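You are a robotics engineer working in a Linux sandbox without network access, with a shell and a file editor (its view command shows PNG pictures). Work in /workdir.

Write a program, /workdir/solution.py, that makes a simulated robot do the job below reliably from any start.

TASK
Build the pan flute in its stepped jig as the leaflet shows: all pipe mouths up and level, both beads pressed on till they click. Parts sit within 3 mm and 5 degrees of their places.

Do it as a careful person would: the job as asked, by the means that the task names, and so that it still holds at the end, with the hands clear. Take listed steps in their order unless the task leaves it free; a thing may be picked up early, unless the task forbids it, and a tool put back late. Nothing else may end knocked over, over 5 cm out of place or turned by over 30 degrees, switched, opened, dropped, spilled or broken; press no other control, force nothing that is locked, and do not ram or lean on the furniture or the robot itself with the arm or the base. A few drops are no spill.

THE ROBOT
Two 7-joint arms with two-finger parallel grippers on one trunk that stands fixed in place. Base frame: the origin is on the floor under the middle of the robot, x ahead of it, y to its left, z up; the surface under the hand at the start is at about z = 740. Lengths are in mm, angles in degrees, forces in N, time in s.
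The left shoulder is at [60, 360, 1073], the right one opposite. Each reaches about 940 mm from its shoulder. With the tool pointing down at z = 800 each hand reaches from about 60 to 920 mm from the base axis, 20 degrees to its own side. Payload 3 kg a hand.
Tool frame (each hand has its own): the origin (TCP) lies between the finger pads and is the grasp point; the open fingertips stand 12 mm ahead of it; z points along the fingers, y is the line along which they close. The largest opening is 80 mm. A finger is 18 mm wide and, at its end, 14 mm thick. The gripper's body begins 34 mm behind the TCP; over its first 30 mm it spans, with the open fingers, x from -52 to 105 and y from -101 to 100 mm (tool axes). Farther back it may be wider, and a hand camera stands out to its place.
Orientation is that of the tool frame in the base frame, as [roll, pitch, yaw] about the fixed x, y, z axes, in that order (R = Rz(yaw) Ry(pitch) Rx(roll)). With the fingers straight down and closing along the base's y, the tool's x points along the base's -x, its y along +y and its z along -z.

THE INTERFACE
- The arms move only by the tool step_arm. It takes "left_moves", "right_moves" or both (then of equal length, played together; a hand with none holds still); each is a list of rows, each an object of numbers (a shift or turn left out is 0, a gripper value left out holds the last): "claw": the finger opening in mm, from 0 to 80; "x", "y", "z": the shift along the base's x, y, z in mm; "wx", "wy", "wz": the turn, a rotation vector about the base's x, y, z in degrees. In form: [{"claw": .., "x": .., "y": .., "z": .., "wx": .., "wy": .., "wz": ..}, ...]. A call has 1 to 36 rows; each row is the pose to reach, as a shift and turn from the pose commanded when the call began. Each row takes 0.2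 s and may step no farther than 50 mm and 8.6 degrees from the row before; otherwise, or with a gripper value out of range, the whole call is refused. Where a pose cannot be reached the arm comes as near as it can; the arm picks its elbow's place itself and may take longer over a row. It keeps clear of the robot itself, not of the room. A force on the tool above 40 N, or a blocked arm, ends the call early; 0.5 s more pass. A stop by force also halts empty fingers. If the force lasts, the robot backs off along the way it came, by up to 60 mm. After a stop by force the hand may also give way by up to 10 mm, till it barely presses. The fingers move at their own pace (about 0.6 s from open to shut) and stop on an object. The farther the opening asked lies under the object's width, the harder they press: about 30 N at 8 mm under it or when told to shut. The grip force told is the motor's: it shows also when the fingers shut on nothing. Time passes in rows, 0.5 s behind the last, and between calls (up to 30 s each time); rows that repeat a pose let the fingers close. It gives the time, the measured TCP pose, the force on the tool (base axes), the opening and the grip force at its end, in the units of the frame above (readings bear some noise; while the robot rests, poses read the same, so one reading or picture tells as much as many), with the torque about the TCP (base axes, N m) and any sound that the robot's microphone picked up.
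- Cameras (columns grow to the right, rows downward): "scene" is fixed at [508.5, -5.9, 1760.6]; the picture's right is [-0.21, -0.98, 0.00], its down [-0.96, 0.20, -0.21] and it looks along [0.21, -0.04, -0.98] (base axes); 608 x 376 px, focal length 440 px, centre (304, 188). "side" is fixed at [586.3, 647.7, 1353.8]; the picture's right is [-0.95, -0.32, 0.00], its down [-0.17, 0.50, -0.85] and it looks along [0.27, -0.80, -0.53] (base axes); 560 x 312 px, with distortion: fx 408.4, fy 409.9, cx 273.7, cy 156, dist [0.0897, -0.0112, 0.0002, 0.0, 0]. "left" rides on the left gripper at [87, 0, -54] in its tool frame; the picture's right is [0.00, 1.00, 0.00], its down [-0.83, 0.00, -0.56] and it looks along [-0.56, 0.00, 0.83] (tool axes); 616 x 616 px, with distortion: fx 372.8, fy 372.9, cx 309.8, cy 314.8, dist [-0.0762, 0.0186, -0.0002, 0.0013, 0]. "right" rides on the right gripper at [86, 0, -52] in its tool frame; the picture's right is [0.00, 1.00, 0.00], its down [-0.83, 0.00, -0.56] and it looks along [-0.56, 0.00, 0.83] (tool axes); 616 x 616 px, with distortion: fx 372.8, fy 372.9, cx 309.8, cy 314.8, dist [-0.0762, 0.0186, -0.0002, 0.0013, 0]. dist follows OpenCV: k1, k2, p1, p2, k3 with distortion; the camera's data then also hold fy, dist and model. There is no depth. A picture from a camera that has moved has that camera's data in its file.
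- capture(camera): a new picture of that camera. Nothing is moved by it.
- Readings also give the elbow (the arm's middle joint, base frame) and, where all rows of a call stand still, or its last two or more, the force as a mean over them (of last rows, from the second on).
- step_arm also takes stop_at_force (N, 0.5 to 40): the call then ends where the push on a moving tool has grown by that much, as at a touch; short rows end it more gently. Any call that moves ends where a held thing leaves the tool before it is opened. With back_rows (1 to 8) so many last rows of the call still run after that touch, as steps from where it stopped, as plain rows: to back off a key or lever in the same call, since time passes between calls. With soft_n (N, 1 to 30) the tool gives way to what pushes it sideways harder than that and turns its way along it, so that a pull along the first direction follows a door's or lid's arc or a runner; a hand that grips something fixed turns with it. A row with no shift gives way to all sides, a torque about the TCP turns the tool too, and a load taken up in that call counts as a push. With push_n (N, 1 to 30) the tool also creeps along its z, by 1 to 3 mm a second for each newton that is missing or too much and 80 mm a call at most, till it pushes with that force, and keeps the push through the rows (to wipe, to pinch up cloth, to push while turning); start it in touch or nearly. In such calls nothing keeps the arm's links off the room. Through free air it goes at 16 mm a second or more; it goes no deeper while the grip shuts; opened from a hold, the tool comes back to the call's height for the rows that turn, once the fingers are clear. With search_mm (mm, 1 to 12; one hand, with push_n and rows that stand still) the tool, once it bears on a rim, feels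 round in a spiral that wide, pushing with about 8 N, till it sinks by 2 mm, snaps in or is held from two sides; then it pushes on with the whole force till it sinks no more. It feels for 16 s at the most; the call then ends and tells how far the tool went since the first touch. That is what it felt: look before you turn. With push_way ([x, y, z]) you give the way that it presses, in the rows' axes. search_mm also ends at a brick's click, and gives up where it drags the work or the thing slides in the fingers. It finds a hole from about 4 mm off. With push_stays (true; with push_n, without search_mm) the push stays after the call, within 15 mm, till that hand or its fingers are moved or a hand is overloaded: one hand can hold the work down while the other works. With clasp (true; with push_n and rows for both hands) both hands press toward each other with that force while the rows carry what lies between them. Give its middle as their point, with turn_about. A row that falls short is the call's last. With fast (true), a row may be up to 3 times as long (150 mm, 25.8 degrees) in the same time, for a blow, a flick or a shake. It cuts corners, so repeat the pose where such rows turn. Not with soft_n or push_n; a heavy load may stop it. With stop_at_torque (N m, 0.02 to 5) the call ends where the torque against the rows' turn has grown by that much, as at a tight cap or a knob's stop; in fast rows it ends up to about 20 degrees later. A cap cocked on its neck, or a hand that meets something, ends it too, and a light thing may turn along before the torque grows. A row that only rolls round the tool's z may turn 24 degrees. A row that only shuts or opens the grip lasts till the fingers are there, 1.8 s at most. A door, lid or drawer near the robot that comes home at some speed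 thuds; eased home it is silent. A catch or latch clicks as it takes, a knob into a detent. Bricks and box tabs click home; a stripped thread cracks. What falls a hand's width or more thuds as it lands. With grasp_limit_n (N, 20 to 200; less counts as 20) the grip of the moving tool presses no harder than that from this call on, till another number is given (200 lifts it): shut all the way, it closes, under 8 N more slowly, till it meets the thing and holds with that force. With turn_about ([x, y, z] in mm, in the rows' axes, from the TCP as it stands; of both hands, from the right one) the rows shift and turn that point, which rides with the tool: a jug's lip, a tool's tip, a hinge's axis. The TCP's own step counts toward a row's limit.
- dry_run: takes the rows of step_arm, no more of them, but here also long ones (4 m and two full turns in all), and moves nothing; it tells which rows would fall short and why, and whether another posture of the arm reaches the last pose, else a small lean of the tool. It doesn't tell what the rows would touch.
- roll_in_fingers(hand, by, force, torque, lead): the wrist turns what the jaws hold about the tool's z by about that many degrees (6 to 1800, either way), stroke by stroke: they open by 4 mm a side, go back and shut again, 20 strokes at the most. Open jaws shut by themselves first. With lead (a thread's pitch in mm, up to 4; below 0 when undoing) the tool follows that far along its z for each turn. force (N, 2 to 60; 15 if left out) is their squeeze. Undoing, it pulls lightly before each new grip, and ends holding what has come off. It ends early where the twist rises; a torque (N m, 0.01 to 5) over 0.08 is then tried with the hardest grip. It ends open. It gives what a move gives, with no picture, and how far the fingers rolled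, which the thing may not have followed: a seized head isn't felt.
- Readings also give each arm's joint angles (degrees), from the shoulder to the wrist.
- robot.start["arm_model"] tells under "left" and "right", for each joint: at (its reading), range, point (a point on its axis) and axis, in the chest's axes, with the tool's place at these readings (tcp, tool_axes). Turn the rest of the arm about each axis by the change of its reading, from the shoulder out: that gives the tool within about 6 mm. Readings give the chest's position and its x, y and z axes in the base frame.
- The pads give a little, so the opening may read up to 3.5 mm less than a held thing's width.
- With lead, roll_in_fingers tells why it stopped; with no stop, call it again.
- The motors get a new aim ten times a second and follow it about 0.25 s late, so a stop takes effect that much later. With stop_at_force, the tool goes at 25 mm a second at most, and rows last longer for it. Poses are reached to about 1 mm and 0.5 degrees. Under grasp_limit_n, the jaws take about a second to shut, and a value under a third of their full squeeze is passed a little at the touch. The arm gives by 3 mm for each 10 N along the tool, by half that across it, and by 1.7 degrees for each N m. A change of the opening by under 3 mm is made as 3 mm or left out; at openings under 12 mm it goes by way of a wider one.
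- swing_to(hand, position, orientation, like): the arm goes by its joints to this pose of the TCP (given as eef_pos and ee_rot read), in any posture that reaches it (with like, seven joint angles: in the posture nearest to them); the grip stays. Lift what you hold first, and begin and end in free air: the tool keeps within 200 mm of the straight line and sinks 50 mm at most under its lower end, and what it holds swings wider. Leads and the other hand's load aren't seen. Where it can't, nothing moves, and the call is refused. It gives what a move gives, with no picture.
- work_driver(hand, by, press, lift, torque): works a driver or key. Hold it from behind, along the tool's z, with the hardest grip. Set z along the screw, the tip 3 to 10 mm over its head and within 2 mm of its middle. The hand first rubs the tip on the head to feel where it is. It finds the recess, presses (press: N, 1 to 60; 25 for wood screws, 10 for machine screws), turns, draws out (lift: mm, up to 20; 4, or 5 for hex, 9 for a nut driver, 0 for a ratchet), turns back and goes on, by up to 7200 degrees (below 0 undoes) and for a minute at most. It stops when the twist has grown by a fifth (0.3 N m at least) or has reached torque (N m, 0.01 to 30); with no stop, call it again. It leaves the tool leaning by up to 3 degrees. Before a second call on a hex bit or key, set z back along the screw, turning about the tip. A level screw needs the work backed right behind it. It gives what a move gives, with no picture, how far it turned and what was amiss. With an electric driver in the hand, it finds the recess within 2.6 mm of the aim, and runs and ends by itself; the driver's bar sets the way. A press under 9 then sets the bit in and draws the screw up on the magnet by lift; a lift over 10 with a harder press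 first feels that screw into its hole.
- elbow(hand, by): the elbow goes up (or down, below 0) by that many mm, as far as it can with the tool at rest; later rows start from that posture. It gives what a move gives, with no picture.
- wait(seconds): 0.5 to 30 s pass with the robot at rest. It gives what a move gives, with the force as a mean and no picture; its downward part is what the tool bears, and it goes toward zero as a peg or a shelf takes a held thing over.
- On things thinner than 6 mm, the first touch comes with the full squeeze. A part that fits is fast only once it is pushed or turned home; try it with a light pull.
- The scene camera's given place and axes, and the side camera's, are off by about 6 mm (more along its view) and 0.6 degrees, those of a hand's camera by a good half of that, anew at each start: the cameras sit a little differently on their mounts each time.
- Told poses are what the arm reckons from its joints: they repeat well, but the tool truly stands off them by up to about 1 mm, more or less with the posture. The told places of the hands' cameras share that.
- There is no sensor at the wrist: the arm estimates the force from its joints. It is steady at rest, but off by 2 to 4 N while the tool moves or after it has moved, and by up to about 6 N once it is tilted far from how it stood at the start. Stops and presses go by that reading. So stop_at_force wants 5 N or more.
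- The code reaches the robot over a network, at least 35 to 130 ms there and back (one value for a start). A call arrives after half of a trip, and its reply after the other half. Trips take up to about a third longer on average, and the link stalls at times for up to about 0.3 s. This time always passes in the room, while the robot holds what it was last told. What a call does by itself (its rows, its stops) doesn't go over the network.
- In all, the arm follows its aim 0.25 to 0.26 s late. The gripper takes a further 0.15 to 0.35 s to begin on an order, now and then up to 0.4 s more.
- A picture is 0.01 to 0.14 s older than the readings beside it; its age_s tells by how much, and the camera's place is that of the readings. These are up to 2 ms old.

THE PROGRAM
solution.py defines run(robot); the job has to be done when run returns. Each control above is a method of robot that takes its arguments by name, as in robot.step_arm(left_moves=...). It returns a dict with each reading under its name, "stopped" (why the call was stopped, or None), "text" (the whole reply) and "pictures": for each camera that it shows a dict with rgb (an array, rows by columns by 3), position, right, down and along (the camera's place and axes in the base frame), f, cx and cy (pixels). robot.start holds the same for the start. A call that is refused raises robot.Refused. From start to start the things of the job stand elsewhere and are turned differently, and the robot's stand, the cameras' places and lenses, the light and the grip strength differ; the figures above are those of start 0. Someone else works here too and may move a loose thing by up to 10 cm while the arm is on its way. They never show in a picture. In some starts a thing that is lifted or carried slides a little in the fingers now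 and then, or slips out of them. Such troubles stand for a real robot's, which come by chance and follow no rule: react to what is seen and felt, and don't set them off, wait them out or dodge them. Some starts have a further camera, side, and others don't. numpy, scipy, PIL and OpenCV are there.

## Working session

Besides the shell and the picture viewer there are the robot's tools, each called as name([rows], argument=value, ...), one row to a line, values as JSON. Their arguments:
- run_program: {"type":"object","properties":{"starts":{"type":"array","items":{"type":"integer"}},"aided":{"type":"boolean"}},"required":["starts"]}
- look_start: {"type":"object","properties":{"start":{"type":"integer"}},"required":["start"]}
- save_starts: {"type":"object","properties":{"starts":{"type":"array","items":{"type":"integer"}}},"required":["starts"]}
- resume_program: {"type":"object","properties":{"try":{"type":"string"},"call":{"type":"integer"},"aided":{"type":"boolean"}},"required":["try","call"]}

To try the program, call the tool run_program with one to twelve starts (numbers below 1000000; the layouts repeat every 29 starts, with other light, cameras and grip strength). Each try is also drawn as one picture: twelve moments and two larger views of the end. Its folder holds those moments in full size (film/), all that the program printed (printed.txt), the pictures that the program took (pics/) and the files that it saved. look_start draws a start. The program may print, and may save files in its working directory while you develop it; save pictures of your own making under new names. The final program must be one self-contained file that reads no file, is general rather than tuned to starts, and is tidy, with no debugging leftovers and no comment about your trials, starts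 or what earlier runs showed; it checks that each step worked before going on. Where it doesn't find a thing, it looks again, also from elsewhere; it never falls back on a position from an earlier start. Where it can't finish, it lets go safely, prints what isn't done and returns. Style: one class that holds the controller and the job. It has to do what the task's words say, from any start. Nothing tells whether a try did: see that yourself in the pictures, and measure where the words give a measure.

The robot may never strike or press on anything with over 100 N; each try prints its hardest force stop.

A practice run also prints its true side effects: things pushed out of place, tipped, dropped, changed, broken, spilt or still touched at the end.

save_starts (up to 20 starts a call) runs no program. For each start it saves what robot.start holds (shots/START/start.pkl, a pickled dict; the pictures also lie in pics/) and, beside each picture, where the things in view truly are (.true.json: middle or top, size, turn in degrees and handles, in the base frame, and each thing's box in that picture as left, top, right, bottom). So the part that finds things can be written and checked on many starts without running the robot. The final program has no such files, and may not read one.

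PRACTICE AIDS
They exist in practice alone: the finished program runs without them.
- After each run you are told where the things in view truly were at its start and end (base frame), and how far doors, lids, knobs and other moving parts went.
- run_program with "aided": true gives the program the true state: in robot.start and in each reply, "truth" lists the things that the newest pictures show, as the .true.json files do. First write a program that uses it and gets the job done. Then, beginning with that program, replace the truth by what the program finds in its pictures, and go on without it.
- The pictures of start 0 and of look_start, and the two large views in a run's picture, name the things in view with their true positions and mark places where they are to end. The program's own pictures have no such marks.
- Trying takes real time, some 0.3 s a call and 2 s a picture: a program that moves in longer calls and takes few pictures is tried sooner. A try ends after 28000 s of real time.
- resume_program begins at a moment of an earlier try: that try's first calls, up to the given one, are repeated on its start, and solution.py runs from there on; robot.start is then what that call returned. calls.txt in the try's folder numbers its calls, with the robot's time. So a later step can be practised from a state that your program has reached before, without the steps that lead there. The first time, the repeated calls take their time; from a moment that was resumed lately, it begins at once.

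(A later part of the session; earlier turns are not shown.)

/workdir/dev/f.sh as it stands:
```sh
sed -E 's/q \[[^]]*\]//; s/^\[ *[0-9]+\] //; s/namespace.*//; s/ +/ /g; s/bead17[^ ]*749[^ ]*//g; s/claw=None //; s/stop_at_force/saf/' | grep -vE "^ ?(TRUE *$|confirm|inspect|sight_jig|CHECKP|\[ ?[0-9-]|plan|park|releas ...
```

```bash
cd /workdir && sed -n '/seek green/,$p' runs/032_start506/log.txt | awk '/CHECKPOINT/{c++} c>=3' | grep -n "TROUBLE" | head; grep -n "TROUBLE" runs/032_start506/log.txt; n=$(grep -n "TROUBLE" runs/032_start506/log.txt | head -1 | cut -d: -f1); sed -n "$((n-42)),$((n+45))p" runs/032_start506/log.txt | sh dev/f.sh 170
```

```text
76:[  363] TROUBLE the green pipe is not in the fingers as it was
84:[  372] TROUBLE there is no place to set the green pipe down
515:[  363] TROUBLE the green pipe is not in the fingers as it was
523:[  372] TROUBLE there is no place to set the green pipe down
topple green pipe
topple -> False 0.0s
move_aside green pipe
free_places green pipe [0. 0. 0.]
free_places -> [..] 6.6s
free_places green pipe [ 0. 50. 8.]
free_places -> [..] 20.6s
pick green pipe 
travel right [686.8 -12.9 812.9] 25
 play r n=6 claw=25 t=486.1 at [686.4 -12.4 812.6] err [-0.4 0.5 -0.3 -0. -0.2 -0. ] F [-1.7, -0.4, 1.5] gap 24.6 0.1 
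 look #29
 fit green pipe [29] sup 0.73 n 91 at [674. -63.8 749.9] 166.2 d [-0.24 0.36 0.15 -0.22 0.05 -0.2 ] 0.0s
 play r n=1 t=487.0 at [686.4 -12.7 803.8] err [-0.2 -0.2 0.9 0.2 -0.2 0.2] F [-1.4, -0.3, 0.4] gap 24.6 0.0 
 play r n=9 {'saf': 8} t=489.3 at [686.8 -12.4 757.9] err [ 0.2 0.1 -0.2 0.2 -0.2 0.2] F [-1.5, 0.7, 2.5] gap 24.6 0.0 
 look #30
 fit green pipe [30] sup 0.62 n 98 at [674.3 -63.4 748.5] 166.3 d [ 0.23 0.38 -0.48 0.96 -0.24 0.04] 0.0s
 play r n=3 claw=0 t=490.8 at [686.8 -12.6 758. ] err [ 0.2 -0.1 -0.1 0.2 -0.2 0.2] F [-1.4, 0.3, 2.8] gap 14.7 32.4 
 play r n=5 t=492.4 at [686.9 -12.7 812.9] err [ 0.3 -0.2 -0.1 0.1 -0.2 0.2] F [-0.2, -0.6, 1.1] gap 14.7 31.7 
 look #31
 fit green pipe [31] sup 0.45 n 79 at [673.5 -63.1 803.4] 165.7 d [-0.16 0.53 0.13 0.16 -0.04 0.6 ] 0.0s
 fit green pipe [31] sup 0.48 n 78 at [674.2 -60.4 803.4] 165.7 d [-2.76 0.51 1.3 0. 0.19 0.58] 0.0s
 fit green pipe [31] sup 0.49 n 78 at [674. -61.1 803.7] 165.8 d [-4.84 0.52 -5.99 -0.03 0.99 0.55] 0.0s
 fit green pipe [31] sup 0.26 n 78 at [676.1 -61.9 791.1] 166.2 d [-3.84 -1.16 -7.99 0.47 -5.83 -0.12] 0.0s
 fit green pipe [31] sup 0.17 n 88 at [676.7 -64. 786.3] 165.6 d [-2.72 -2.64 -8.17 1.26 -1.99 0.2 ] 0.0s
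 fit green pipe [31] sup 0.11 n 102 at [674.7 -65.5 776.4] 167.1 d [ 1.7 0.06 1.52 -0.34 7.53 -0.77] 0.0s
pick RAISED the green pipe is not in the fingers as it was
move_aside RAISED the green pipe is not in the fingers as it was
fetch RAISED the green pipe is not in the fingers as it was
TROUBLE the green pipe is not in the fingers as it was
 play r n=6 t=494.3 at [686.2 -12.5 883.3] err [-0.4 -0. -0.6 0.2 -0.2 0.2] F [1.6, 0.5, 1.2] gap 14.7 32.3 
empty_hand right
free_places green pipe [0. 0. 0.]
free_places -> [..] 6.8s
set_down right [..]
set_down RAISED there is no place to set the green pipe down
TROUBLE there is no place to set the green pipe down
 play r n=6 t=502.8 at [686.9 -12.4 954.1] err [ 0.3 0.1 -0.2 0.1 -0.1 0.2] F [0.0, 1.4, 0.4] gap 14.7 32.3 
free_places green pipe [ 0. 50. 8.]
free_places -> [..] 20.0s
set_down right [..]
travel right [ 641.2 -171.8 797.9]
 play r n=10 t=525.4 at [ 641. -172. 797.4] err [-0.2 -0.2 -0.5 -0.1 -0.2 0.1] F [-0.2, -0.9, 2.0] gap 14.7 32.3 
 look #32
 fit green pipe [32] sup 0.43 n 78 at [ 639.7 -224.4 788.2] 180.0 d [ 0.23 0.55 0.12 0.02 -0.15 0.26] 0.0s
 fit green pipe [32] sup 0.54 n 78 at [ 639.8 -221.4 788.6] 180.0 d [-2.48 0.49 1.81 -0.09 0.87 0.32] 0.0s
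 fit green pipe [32] sup 0.69 n 76 at [ 639.6 -234.4 788.2] 179.9 d [ 6.69 1.78 -11.03 -0.54 -0.47 0.63] 0.0s
 fit green pipe [32] sup 0.22 n 85 at [ 640.9 -222.5 768.6] -178.2 d [-1.14 0.34 -3.35 -0.67 -8.12 -1.36] 0.0s
 fit green pipe [32] sup 0.24 n 96 at [ 641. -227.2 763. ] 179.8 d [ 3.14 -1.04 -0.18 0.56 -0.41 0.3 ] 0.0s
 fit green pipe [32] sup 0.21 n 102 at [ 641.3 -225.5 757.4] 179.8 d [ 0.66 -0.89 -2.25 0.49 -0.85 0.28] 0.0s
 play r n=2 t=528.2 at [ 641.3 -161.9 793.5] err [-0.2 -0.3 -0.3 0. -0.1 0.2] F [-1.0, -0.4, 0.7] gap 14.7 32.5 
 play r n=25 {'saf': 6} t=532.2 at [ 641.7 -161.6 757.8] err [ 0.2 -0. 24.3 0.1 -0.1 0.1] F [-0.4, -0.1, 2.0] gap 14.7 32.1 {'stopped in row 17 (right hand)': "the force 
 play r n=3 claw=25 t=533.8 at [ 641.8 -161.7 758.3] err [ 0.1 -0.1 0.5 -0.1 -0.1 -0. ] F [-1.8, -0.2, 3.0] gap 24.6 0.1 
 play r n=5 t=535.3 at [ 641.4 -161.7 813.2] err [-0.3 -0.1 -0.1 -0.1 0. 0. ] F [-1.6, 0.7, 0.1] gap 24.9 0.0 
 look #33
seek green pipe
view_of right [ 639.6 -224. 770. ] 340 -50 -20 jig
travel right [ 620.2 -212.8 1019.9] 80
 play r n=19 claw=80 t=539.9 at [ 619.5 -212.6 1020.1] err [-0.7 0.2 0.2 -0.2 0.1 0.2] F [-0.1, -0.7, 2.3] gap 79.6 0.0 
 look #34
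view_of -> [#34] 3.5s
view_of right [ 639.6 -224. 770. ] 340 50 -20 jig
travel right [ 628.5 -243.4 1019.9] 80
 play r n=15 claw=80 t=543.7 at [ 628.4 -243.3 1019.4] err [-0.1 0.1 -0.5 -0.1 0.2 0.3] F [-1.4, 0.9, 0.7] gap 79.6 0.2 
 look #35
view_of -> [#35] 3.3s
spot green pipe [#34,#35] [ 639.6 -224. 740. ] 240 3.0 True
 fit green pipe [34, 35] sup 0.70 n 244 at [ 635.3 -122.5 748.5] 0.5 d [0. 0. 0. 0. 0. 0.] 0.0s
 lean 90
```

```bash
cd /workdir; ls; ls dev dev/src; wc -l dev/src/*; cat dev/build.sh
```

```text
dev
pics
runs
shots
solution.py
start0
v
dev:
__pycache__
ba.py
build.sh
cases.pkl
ck.py
crop.py
e1.py
e2.py
e3.py
e4.py
e5.py
ed.py
exp.py
exp_drop.py
f.sh
fall1.pkl
fall2.pkl
final_v1.py
flute.py
found.pkl
g506.pkl
geo.py
grasps.pkl
hand.pkl
he4.npy
hook.py
lg.sh
lie_cols.pkl
lv.py
meas.py
meas2.py
mk_grasps.py
mk_hand.py
mont.py
old
r_bar.py
r_bead.py
r_pipe.py
refit.py
resume.txt
show.py
src
summ.py
summ.txt
surveys
t1.py
t_bar.py
t_bar2.py
t_beadplan.py
t_col.py
t_dense.py
t_drop.py
t_drop1.py
t_dry.py
t_fall.py
t_fall2.py
t_fall3.py
t_foot.py
t_gap.py
t_grasp.py
t_hand.py
t_inhand.py
t_lay.py
t_leaf.py
t_leaf2.py
t_leafview.py
t_lie.py
t_mix.py
t_opt.py
t_plan.py
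t_reach.py
t_search.py
t_slide.py
t_spot.py
t_sup.py
t_survey.py
t_top.py
t_x.py
tl.py
two.sh
x_drift.py
x_hand.py
xlib.py
z.py

dev/src:
00_head.py
10_geometry.py
20_shapes.py
30_edges.py
40_search.py
50_arm.py
60_parts.py
70_job.py
   76 dev/src/00_head.py
  120 dev/src/10_geometry.py
  171 dev/src/20_shapes.py
  130 dev/src/30_edges.py
   80 dev/src/40_search.py
  226 dev/src/50_arm.py
  225 dev/src/60_parts.py
  782 dev/src/70_job.py
 1810 total
cd /workdir; cat dev/src/[0-9]*.py > dev/flute.py
cat dev/flute.py > solution.py
sed -i 's/return SimpleNamespace(slope=slope, /return SimpleNamespace(pixels=pixels, slope=slope, /' dev/flute.py
[ "$1" != final ] && cp dev/flute.py solution.py
if [ "$1" != final ]; then cat >> solution.py <<'F'


import sys; sys.path.insert(0, '/workdir/dev'); import hook
def run(robot):
    hook.install(globals())(robot)
F
fi
python -c "import ast;ast.parse(open('/workdir/solution.py').read())"
```

```bash
cd /workdir; cat dev/src/00_head.py dev/src/10_geometry.py dev/src/20_shapes.py
```

```text
"""Builds the pan flute in its stepped jig, in the order of the leaflet. Lengths are in mm, angles in degrees."""
from collections import namedtuple
from contextlib import suppress
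from functools import lru_cache
from heapq import heappop, heappush
from itertools import product
from types import SimpleNamespace

import cv2
import numpy as np
from numpy.linalg import norm
from scipy.optimize import least_squares
from scipy.spatial.transform import Rotation

Solid = namedtuple('Solid', 'pose half round')
Move = namedtuple('Move', 'touch step motion')

TABLE = 740.0
UP = np.array([0.0, 0.0, 1.0])
PIPE_LENGTHS = (135, 120, 107, 100, 90, 80, 71)
PIPE_COLOURS = ('red', 'orange', 'yellow', 'green', 'teal', 'blue', 'purple')
HOLES = np.arange(-3, 4) * 21.0     # along a bar, from its middle
PEGS = (-90.0, 90.0)
POST = 92.0                         # the jig's posts, above the table
STEP_TOP = 161.0                    # a step's top plus the length of its pipe
MOUTH = 155.0                       # the mouths of the seated pipes, above the table
BAR, BEAD, RACK = 14.0, 17.0, 35.0  # their heights
PLATE = 12.0                        # the height of the jig's base
COLLAR, PIN = 30.0, 54.0            # the tops of a peg's two steps, above its bar's underside

SPARE = 9                           # how much wider than a part the fingers open
HOVER = 55.0                        # the hand's height over a grasp, before and after it
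RUN_UP, STROKE = 7.0, 15.0          # a push on a part: before the touch, and after it
CELL = 5.0                          # the grid of the table's map
EASY, HARD = 5.0, 9.0               # costs of a grasp
EDGE_NOISE = 1.0                    # pixels
UNSEEN = 0.25                       # the likeness to any colour of a point that no picture shows
DUSK = -1.45                        # the brightness that parts a lying pipe's mouth from its foot

SLACK = np.array([0.5, 0.5, 0.5, 0.25, 0.25, 0.25])         # between a commanded and a reached pose
REST = np.array([0.0, 10.0, 0.0, 110.0, 0.0, 60.0, 0.0])    # an easy posture of the arm
STRETCHED = 33.0                                            # the elbow joint at the edge of reach
ARM_SPAN = 718.0                                            # from the shoulder to the wrist
WRIST_BACK, WRIST_SIDE = 207.0, 88.0                        # the wrist, behind and beside the tool's origin

# Yaw, tilt and distance of the views from which a hand's camera is calibrated on the jig.
CALIBRATION_VIEWS = ((0, -20, 420), (80, 0, 420), (120, -30, 380), (0, 20, 480), (-75, -10, 400))

# Colours against the table's, as logarithms: brightness, red over green, blue over green; then their spreads.
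COLOURS = {
    'table': (-0.08, 0.01, 0, 0.35, 0.06, 0.07),
    'dark': (-1.6, 0, 0, 0.6, 0.3, 0.35),
    'maple': (0.42, -0.2, 0.22, 0.3, 0.06, 0.07),
    'walnut': (-0.65, 0.14, 0.11, 0.3, 0.09, 0.08),
    'ebony': (-0.9, -0.2, 0.3, 0.55, 0.07, 0.07),
    'ivory': (0.58, -0.25, 0.31, 0.2, 0.05, 0.05),
    'paper': (0.35, -0.21, 0.26, 0.4, 0.07, 0.08),
    'pink': (0.3, 0.04, 0.38, 0.3, 0.09, 0.07),
    'cane': (0.13, -0.11, 0.01, 0.25, 0.06, 0.08),
    'red': (-0.9, 0.82, 0.07, 0.35, 0.22, 0.1),
    'orange': (-0.47, 0.37, -0.25, 0.3, 0.14, 0.09),
    'yellow': (-0.31, 0.01, -0.42, 0.35, 0.07, 0.09),
    'green': (-1.09, -0.6, -0.19, 0.45, 0.22, 0.1),
    'teal': (-0.77, -0.77, 0.21, 0.4, 0.28, 0.12),
    'blue': (-0.93, -0.44, 0.74, 0.45, 0.2, 0.3),
    'purple': (-1.6, 0.21, 0.66, 0.6, 0.14, 0.3),
    'lit red': (-0.4, 0.54, 0.22, 0.45, 0.18, 0.09),
    'lit orange': (-0.12, 0.23, -0.09, 0.4, 0.1, 0.08),
    'lit yellow': (0.05, -0.08, -0.23, 0.4, 0.07, 0.09),
    'lit green': (-0.65, -0.54, -0.03, 0.45, 0.14, 0.09),
    'lit teal': (-0.45, -0.68, 0.27, 0.5, 0.14, 0.08),
    'lit blue': (-0.35, -0.45, 0.68, 0.45, 0.12, 0.12),
    'lit purple': (-0.55, 0.05, 0.65, 0.5, 0.11, 0.12),
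}


# ---------------------------------------------------------------- poses and solids

def frame(position=(0, 0, 0), axes=None):
    pose = np.eye(4)
    pose[:3, 3] = position
    if axes is not None:
        pose[:3, :3] = axes
    return pose


def turn(axis, degrees):
    return frame(axes=Rotation.from_euler(axis, degrees, degrees=True).as_matrix())


def shift(x=0.0, y=0.0, z=0.0):
    return frame((x, y, z))


def inverse(pose):
    return frame(-pose[:3, :3].T @ pose[:3, 3], pose[:3, :3].T)


def place(pose, points):
    return np.asarray(points, float) @ pose[:3, :3].T + pose[:3, 3]


def from_twist(twist):
    """Pose from a shift in mm and a rotation vector in degrees."""
    return frame(twist[:3], Rotation.from_rotvec(twist[3:], degrees=True).as_matrix())


def to_twist(pose):
    return np.r_[pose[:3, 3], Rotation.from_matrix(pose[:3, :3]).as_rotvec(degrees=True)]


def wrap(degrees):
    return (degrees + 180.0) % 360.0 - 180.0


def bearing(way):
    return np.degrees(np.arctan2(way[1], way[0]))


def heading(pose):
    return bearing(pose[:3, 0])


def lean(poses):
    """The angle between a pose's z axis and the vertical."""
    return np.degrees(np.arccos(np.clip(poses[..., 2, 2], -1, 1)))


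def unit(vectors):
    return vectors / np.maximum(norm(vectors, axis=-1, keepdims=True), 1e-9)


def box(x0, x1, y0, y1, z0, z1, pose=np.eye(4)):
    low, high = np.array([x0, y0, z0], float), np.array([x1, y1, z1], float)
    return Solid(pose @ frame((low + high) / 2), abs(high - low) / 2, False)


def rod(x, y, radius, z0, z1, pose=np.eye(4)):
    return Solid(pose @ shift(x, y, (z0 + z1) / 2), np.array([radius, radius, abs(z1 - z0) / 2]), True)


def moved(solids, pose):
    return [Solid(pose @ s.pose, s.half, s.round) for s in solids]


def swollen(solids, by):
    return [Solid(s.pose, s.half + by, s.round) for s in solids]


def distance_to(solids, points):
    """Signed distance from each point to the nearest solid."""
    best = np.full(points.shape[:-1], 1e4)
    for s in solids:
        local = np.abs((points - s.pose[:3, 3]) @ s.pose[:3, :3])
        x, y, z = np.moveaxis(local, -1, 0)
        parts = ([np.hypot(x, y) - s.half[0]] if s.round else [x - s.half[0], y - s.half[1]]) + [z - s.half[2]]
        outside = np.sqrt(sum(np.maximum(p, 0) ** 2 for p in parts))
        best = np.minimum(best, outside + np.minimum(np.maximum.reduce(parts), 0))
    return best


def hidden(solids, points, eye):
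    """Tells for each point whether a solid lies between it and the eye."""
    blocked = np.zeros(len(points), bool)
    for s in solids:
        start = (eye - s.pose[:3, 3]) @ s.pose[:3, :3]
        way = (points - eye) @ s.pose[:3, :3] + 1e-9
        near, far = np.zeros(len(points)), np.ones(len(points))
        for k in (2,) if s.round else (0, 1, 2):
            a, b = (-s.half[k] - start[k]) / way[:, k], (s.half[k] - start[k]) / way[:, k]
            near, far = np.maximum(near, np.minimum(a, b)), np.minimum(far, np.maximum(a, b))
        if s.round:
            square = way[:, 0] ** 2 + way[:, 1] ** 2
            closest = -(way[:, :2] @ start[:2]) / square
            span = np.sqrt(np.maximum(closest ** 2 - (start[:2] @ start[:2] - s.half[0] ** 2) / square, 0))
            near, far = np.maximum(near, closest - span), np.minimum(far, closest + span)
        blocked |= near < far
    return blocked


def skin(solids, spacing):
    """Points spread over the surfaces of the solids."""
    points = []
    for s in solids:
        x, y, z = (np.linspace(-h, h, int(np.ceil(2 * h / spacing)) + 1) for h in s.half)
        grid = np.stack(np.meshgrid(x, y, z, indexing='ij'), -1).reshape(-1, 3)
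        if s.round:
            angle = np.linspace(0, 2 * np.pi, max(8, int(2 * np.pi * s.half[0] / spacing)), endpoint=False)
            wall = np.array([[s.half[0] * np.cos(a), s.half[0] * np.sin(a), h] for a in angle for h in z])
            grid = np.r_[wall, grid[(np.hypot(*grid[:, :2].T) < s.half[0]) & (abs(grid[:, 2]) > s.half[2] - 1e-6)]]
        else:
            grid = grid[(abs(grid) > s.half - 1e-6).any(1)]
        points.append(place(s.pose, grid))
    return np.concatenate(points)


# ---------------------------------------------------------------- the shapes of the things
# A shape has solids, edge samples, flanks (round walls along z) and marks (points of known colour; side marks
# are those that hold when it lies on its side).
# An edge sample is a row of: point, tangent, a step into free air, and a direction with the least
# cosine between it and the line of sight at which the edge shows.

def line(start, end, out, facing=UP, least=-2.0, spacing=4.0):
    start, end = np.array(start, float), np.array(end, float)
    count = max(2, int(norm(end - start) / spacing))
    points = start + ((np.arange(count) + 0.7) / (count + 0.4))[:, None] * (end - start)
    return np.c_[points, np.tile(np.r_[unit(end - start), 0.6 * np.array(out), facing, least], (count, 1))]


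def rectangle(x0, x1, y0, y1, z, rise=1, spacing=4.0):
    sides = [line((x0, y, z), (x1, y, z), (0, s, rise), spacing=spacing) for y, s in ((y0, -1), (y1, 1))]
    ends = [line((x, y0, z), (x, y1, z), (s, 0, rise), spacing=spacing) for x, s in ((x0, -1), (x1, 1))]
    return np.concatenate(sides + ends)


def circle(x, y, z, radius, step=(0.6, 0.6), facing=(0, 1), least=-2.0, count=20):
    """step and facing are given as (outward, upward)."""
    angle = (np.arange(count) + 0.5) * 2 * np.pi / count
    out = np.c_[np.cos(angle), np.sin(angle), np.zeros(count)]
    return np.c_[(x, y, z) + radius * out, np.cross(UP, out), step[0] * out + step[1] * UP,
                 unit(facing[0] * out + facing[1] * UP), np.full(count, least)]


def bore(x, z, radius, chamfer, up=1, count=20):
    """The rim of a chamfered hole: the chamfer's inner edge, or its outer one where that hides it."""
    return np.r_[circle(x, 0, z - up * chamfer, radius, (0, up * (chamfer + 0.5)), (-1, up), 0.05, count),
                 circle(x, 0, z, radius + chamfer, (0, up * 0.5), (1, -up), 0.05, count)]


def spots(xs, ys, zs):
    return np.array([(x, y, z) for x in xs for y in ys for z in zs], float)


def ring(radius, z, count=8):
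    return circle(0, 0, z, radius, count=count)[:, :3]


def make_shape(solids, edges, marks, flanks=(), spacing=3.0, side_marks=()):
    return SimpleNamespace(solids=solids, edges=np.concatenate(edges), marks=marks, flanks=flanks, spacing=spacing,
                           side_marks=side_marks, middle=solids[0].pose[:3, 3])


def joined(shapes, poses):
    """One shape made of several upright ones."""
    edges = [np.c_[place(pose, shape.edges[:, :3]), shape.edges[:, 3:12] @ np.kron(np.eye(3), pose[:3, :3].T),
                   shape.edges[:, 12]] for shape, pose in zip(shapes, poses)]
    flanks = [(*place(pose, (x, y, (z0 + z1) / 2))[:2], radius, z0 + pose[2, 3], z1 + pose[2, 3])
              for shape, pose in zip(shapes, poses) for x, y, radius, z0, z1 in shape.flanks]
    return make_shape([s for shape, pose in zip(shapes, poses) for s in moved(shape.solids, pose)], edges, [], flanks)


def jig_shape():
    """x runs from the longest pipe to the shortest; the origin is on the table."""
    solids = [box(-124, 124, -44.5, 44.5, 0, 12)]
    edges = [rectangle(-124, 124, -44.5, 44.5, 12, spacing=6)]
    for x, length in zip(HOLES, PIPE_LENGTHS):
        top = STEP_TOP - length
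        solids.append(box(x - 10.5, x + 10.5, -16, 16, 12, top))
        edges += [rectangle(x - 10.5, x + 10.5, -16, 16, top), bore(x, top, 8.65, 0.9, count=14)]
    for s in (-1, 1):
        solids += [box(s * 78, s * 111.7, -20.8, 20.8, 12, POST),
                   box(s * 104.5, s * 111.7, -20.8, 20.8, POST, POST + 5)]
        edges += [line((s * 78, -20.8, POST), (s * 78, 20.8, POST), (-s, 0, 1)),
                  line((s * 111.7, -20.8, POST), (s * 111.7, 20.8, POST), (s, 0, 0)),
                  line((s * 104.5, -14.6, POST), (s * 104.5, 14.6, POST), (-s, 0, 1)),
                  line((s * 104.5, -14.6, POST + 5), (s * 104.5, 14.6, POST + 5), (-s, 0, 1), (s, 0, 0), 0.05)]
        for t in (-1, 1):
            solids.append(box(s * 84.5, s * 104.5, t * 14.6, t * 20.8, POST, POST + 5))
            edges += [line((s * 78, t * 20.8, POST), (s * 111.7, t * 20.8, POST), (0, t, 0)),
                      line((s * 84.5, t * 14.6, POST), (s * 104.5, t * 14.6, POST), (0, -t, 1)),
                      line((s * 84.5, t * 14.6, POST + 5), (s * 104.5, t * 14.6, POST + 5),
                           (0, -t, 1), (0, t, 0), 0.05),
                      circle(s * 116, t * 36, 12.5, 3.3, count=10)]
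            edges += [line((s * x, t * 20.8, 12), (s * x, t * 20.8, POST), (s * o, t, 0), spacing=6)
                      for x, o in ((78, -1), (111.7, 1))]
    steps = np.concatenate([spots([x], (-12, 12), [STEP_TOP - n]) for x, n in zip(HOLES, PIPE_LENGTHS)])
    rim = np.linspace(-110, 110, 9)
    marks = [('maple', 1.0, steps), ('maple', 0.6, spots((-95, -84, 84, 95), (-8, 8), [POST])),
             ('walnut', 1.0, spots(rim, (-38, 38), [12])),
             ('walnut', 0.4, np.r_[spots((-108, 108), (-12, 0, 12), [POST + 5]),
                                   spots((-95, 95), (-18, 18), [POST + 5])]),
             ('walnut', -0.5, np.r_[spots(rim, (-60, 60), [0]), spots((-138, 138), (-30, 0, 30), [0])])]
    return make_shape(solids, edges, marks)


def bar_shape(pegged):
    solids = [box(-104, 104, -14, 14, 0, BAR)]
    edges = [rectangle(-104, 104, -14, 14, BAR), rectangle(-104, 104, -14, 14, 0, -1, 6)]
    edges += [line((s * 104, t * 14, 0), (s * 104, t * 14, BAR), (s, t, 0)) for s in (-1, 1) for t in (-1, 1)]
    edges += [bore(x, z, 8.55, 1.35, up) for x in HOLES for z, up in ((BAR, 1), (0, -1))]
    flanks = []
    for x in PEGS:
        if pegged:
            solids += [rod(x, 0, 6.5, BAR, COLLAR), rod(x, 0, 3.5, COLLAR, PIN)]
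            flanks += [(x, 0, 6.5, BAR + 1.3, COLLAR - 1.3), (x, 0, 3.5, COLLAR, PIN - 1)]
            edges += [circle(x, 0, z, 6.5, count=14) for z in (BAR + 1.3, COLLAR - 1.3)]
            edges += [circle(x, 0, COLLAR, 5.2, (0, 0.6), count=12), circle(x, 0, PIN, 2.5, (0, 0.6), count=10)]
        else:
            edges += [bore(x, z, 4.1, 1.3, up, 14) for z, up in ((BAR, 1), (0, -1))]
    colour, along = 'ebony' if pegged else 'ivory', np.linspace(-94.5, 94.5, 10)
    marks = [(colour, 1.0, np.r_[spots(along, (-10, 10), [BAR]), spots((-100, 100), [0], [BAR])]),
             (colour, -0.6, spots(along, (-27, 27), [7])), (colour, -0.4, spots((-117, 117), (-8, 0, 8), [7])),
             ('dark', 0.4, spots(HOLES, [0], [BAR]))]
    if pegged:
        marks.append((colour, -0.3, spots(PEGS, [0], [COLLAR - 4])))
    side_marks = [(colour, 1.0, spots(np.linspace(-84.3, 84.3, 12), [14], (3.5, 10.5))),
                  (colour, -0.6, spots(along, [0], (-24, 38))), (colour, -0.4, spots((-117, 117), (-8, 8), [7]))]
    return make_shape(solids, edges, marks, flanks, side_marks=side_marks)


def pipe_shape(length, colour):
    edges = [circle(0, 0, length, 7.14, facing=(0.25, 1), least=0.1, count=24),
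             circle(0, 0, length, 5.66, (0, 0.6), least=0.2, count=24),
             circle(0, 0, 0.35, 5.75, (2.9, 0), (0.79, -0.61), 0, 30),
             circle(0, 0, 3.3, 8, (0.6, 0), (-0.79, 0.61), 0, 30)]
    edges += [circle(0, 0, z, 8, (0.6, 0), count=30) for z in (8.2, length - 8.06)]
    marks = [(colour, 1.0, spots([0], [0], np.linspace(length - 38, length - 20, 4))),
             ('cane', 0.6, ring(6.5, length)), ('dark', 0.4, spots([0], [0], [length]))]
    along, lit = np.linspace(14, length - 14, 7), f'lit {colour}'
    side_marks = [(lit, 1.0, spots((-3, 3), [0], along)), (lit, -0.5, spots((-18, 18), [0], along)),
                  (lit, -0.3, spots([0], [0], (-8, length + 8)))]
    return make_shape([rod(0, 0, 8, 0, length)], edges, marks, [(0, 0, 8, 3.3, length - 1)], 4.0, side_marks)


def bead_shape():
    edges = [circle(0, 0, BEAD, 6, (0, 0.6), count=24), circle(0, 0, 12.9, 9.45, (0.6, 0.3), count=28),
             circle(0, 0, 2.8, 9.45, (0.6, -0.6), (-1, 0.6), 0, 28),
             circle(0, 0, 0, 8.1, (0.6, -0.6), (1, -0.6), 0, 28)]
    marks = [('pink', 1.0, np.r_[ring(5, 14, 6), [(0, 0, 14)]]), ('pink', -1.0, ring(18, 10, 10))]
    return make_shape([rod(0, 0, 9.45, 2.8, 12.9), rod(0, 0, 7.5, 0, 14.7), rod(0, 0, 6, 0, BEAD)], edges, marks,
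                      [(0, 0, 9.45, 2.8, 12.9)], 2.0)


def rack_shape():
    edges = [rectangle(-98, 98, -44, 44, RACK, spacing=6), rectangle(-98, 98, -44, 44, 0, 0, 6)]
    along = np.linspace(-90, 90, 8)
    marks = [('walnut', 1.0, spots(along, (-37, -12, 12, 37), [RACK])),
             ('table', 0.6, spots(along, (-64, 64), [10])), ('table', 0.3, spots((-118, 118), (-30, 0, 30), [10]))]
    return make_shape([box(-98, 98, -44, 44, 0, RACK)], edges, marks)


def leaflet_shape():
    """A tent whose printed face leans back toward +y."""
    face = shift(0, -98, 0) @ turn('x', -29)
    corners = place(face, [(-210, 0, 0), (210, 0, 0), (210, 0, 303), (-210, 0, 303)])
    edges = [line(a, b, (0, -4, 4), spacing=10) for a, b in zip(corners, np.roll(corners, 1, 0))]
    across = np.linspace(-195, 195, 9)
    marks = [('paper', 1.0, place(face, spots(across, [0], (12, 40, 120, 220)))),
             ('table', 0.6, spots(across, [-114], [0])),
             ('paper', -0.4, place(face, spots((-226, 226), [0], (12, 40, 120))))]
    solids = [box(-210, 210, 0, 40, 0, 303, face), box(-210, 210, 0, 96, 0, 150), box(-210, 210, 45, 96, 0, 265)]
    return make_shape(solids, edges, marks)


def hand_solids(gap):
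    """The two fingers, then the gripper's body and what rides on it, in the tool frame."""
    solids = []
    for s in (-1, 1):
        g = gap / 2
        solids += [box(-9, 9, s * g, s * (g + 14.5), -7, 12), box(-10, 10, s * (g + 6), s * (g + 21), -15, -7),
                   box(-11, 11, s * (g + 10), s * (g + 27.5), -34, -15)]
    return solids + [box(-21, 21, -101, 101, -60, -34), box(-29, 29, -104, 104, -104, -60),
                     box(-52, -28, -18, 18, -83, -45),
                     box(-14, 14, -18, 18, -13, 13, shift(88, 0, -66) @ turn('y', -34)),
                     box(20, 85, -8, 8, -100, -72), box(-38, 38, -100, 100, -150, -104), rod(0, 0, 47, -290, -104)]
```

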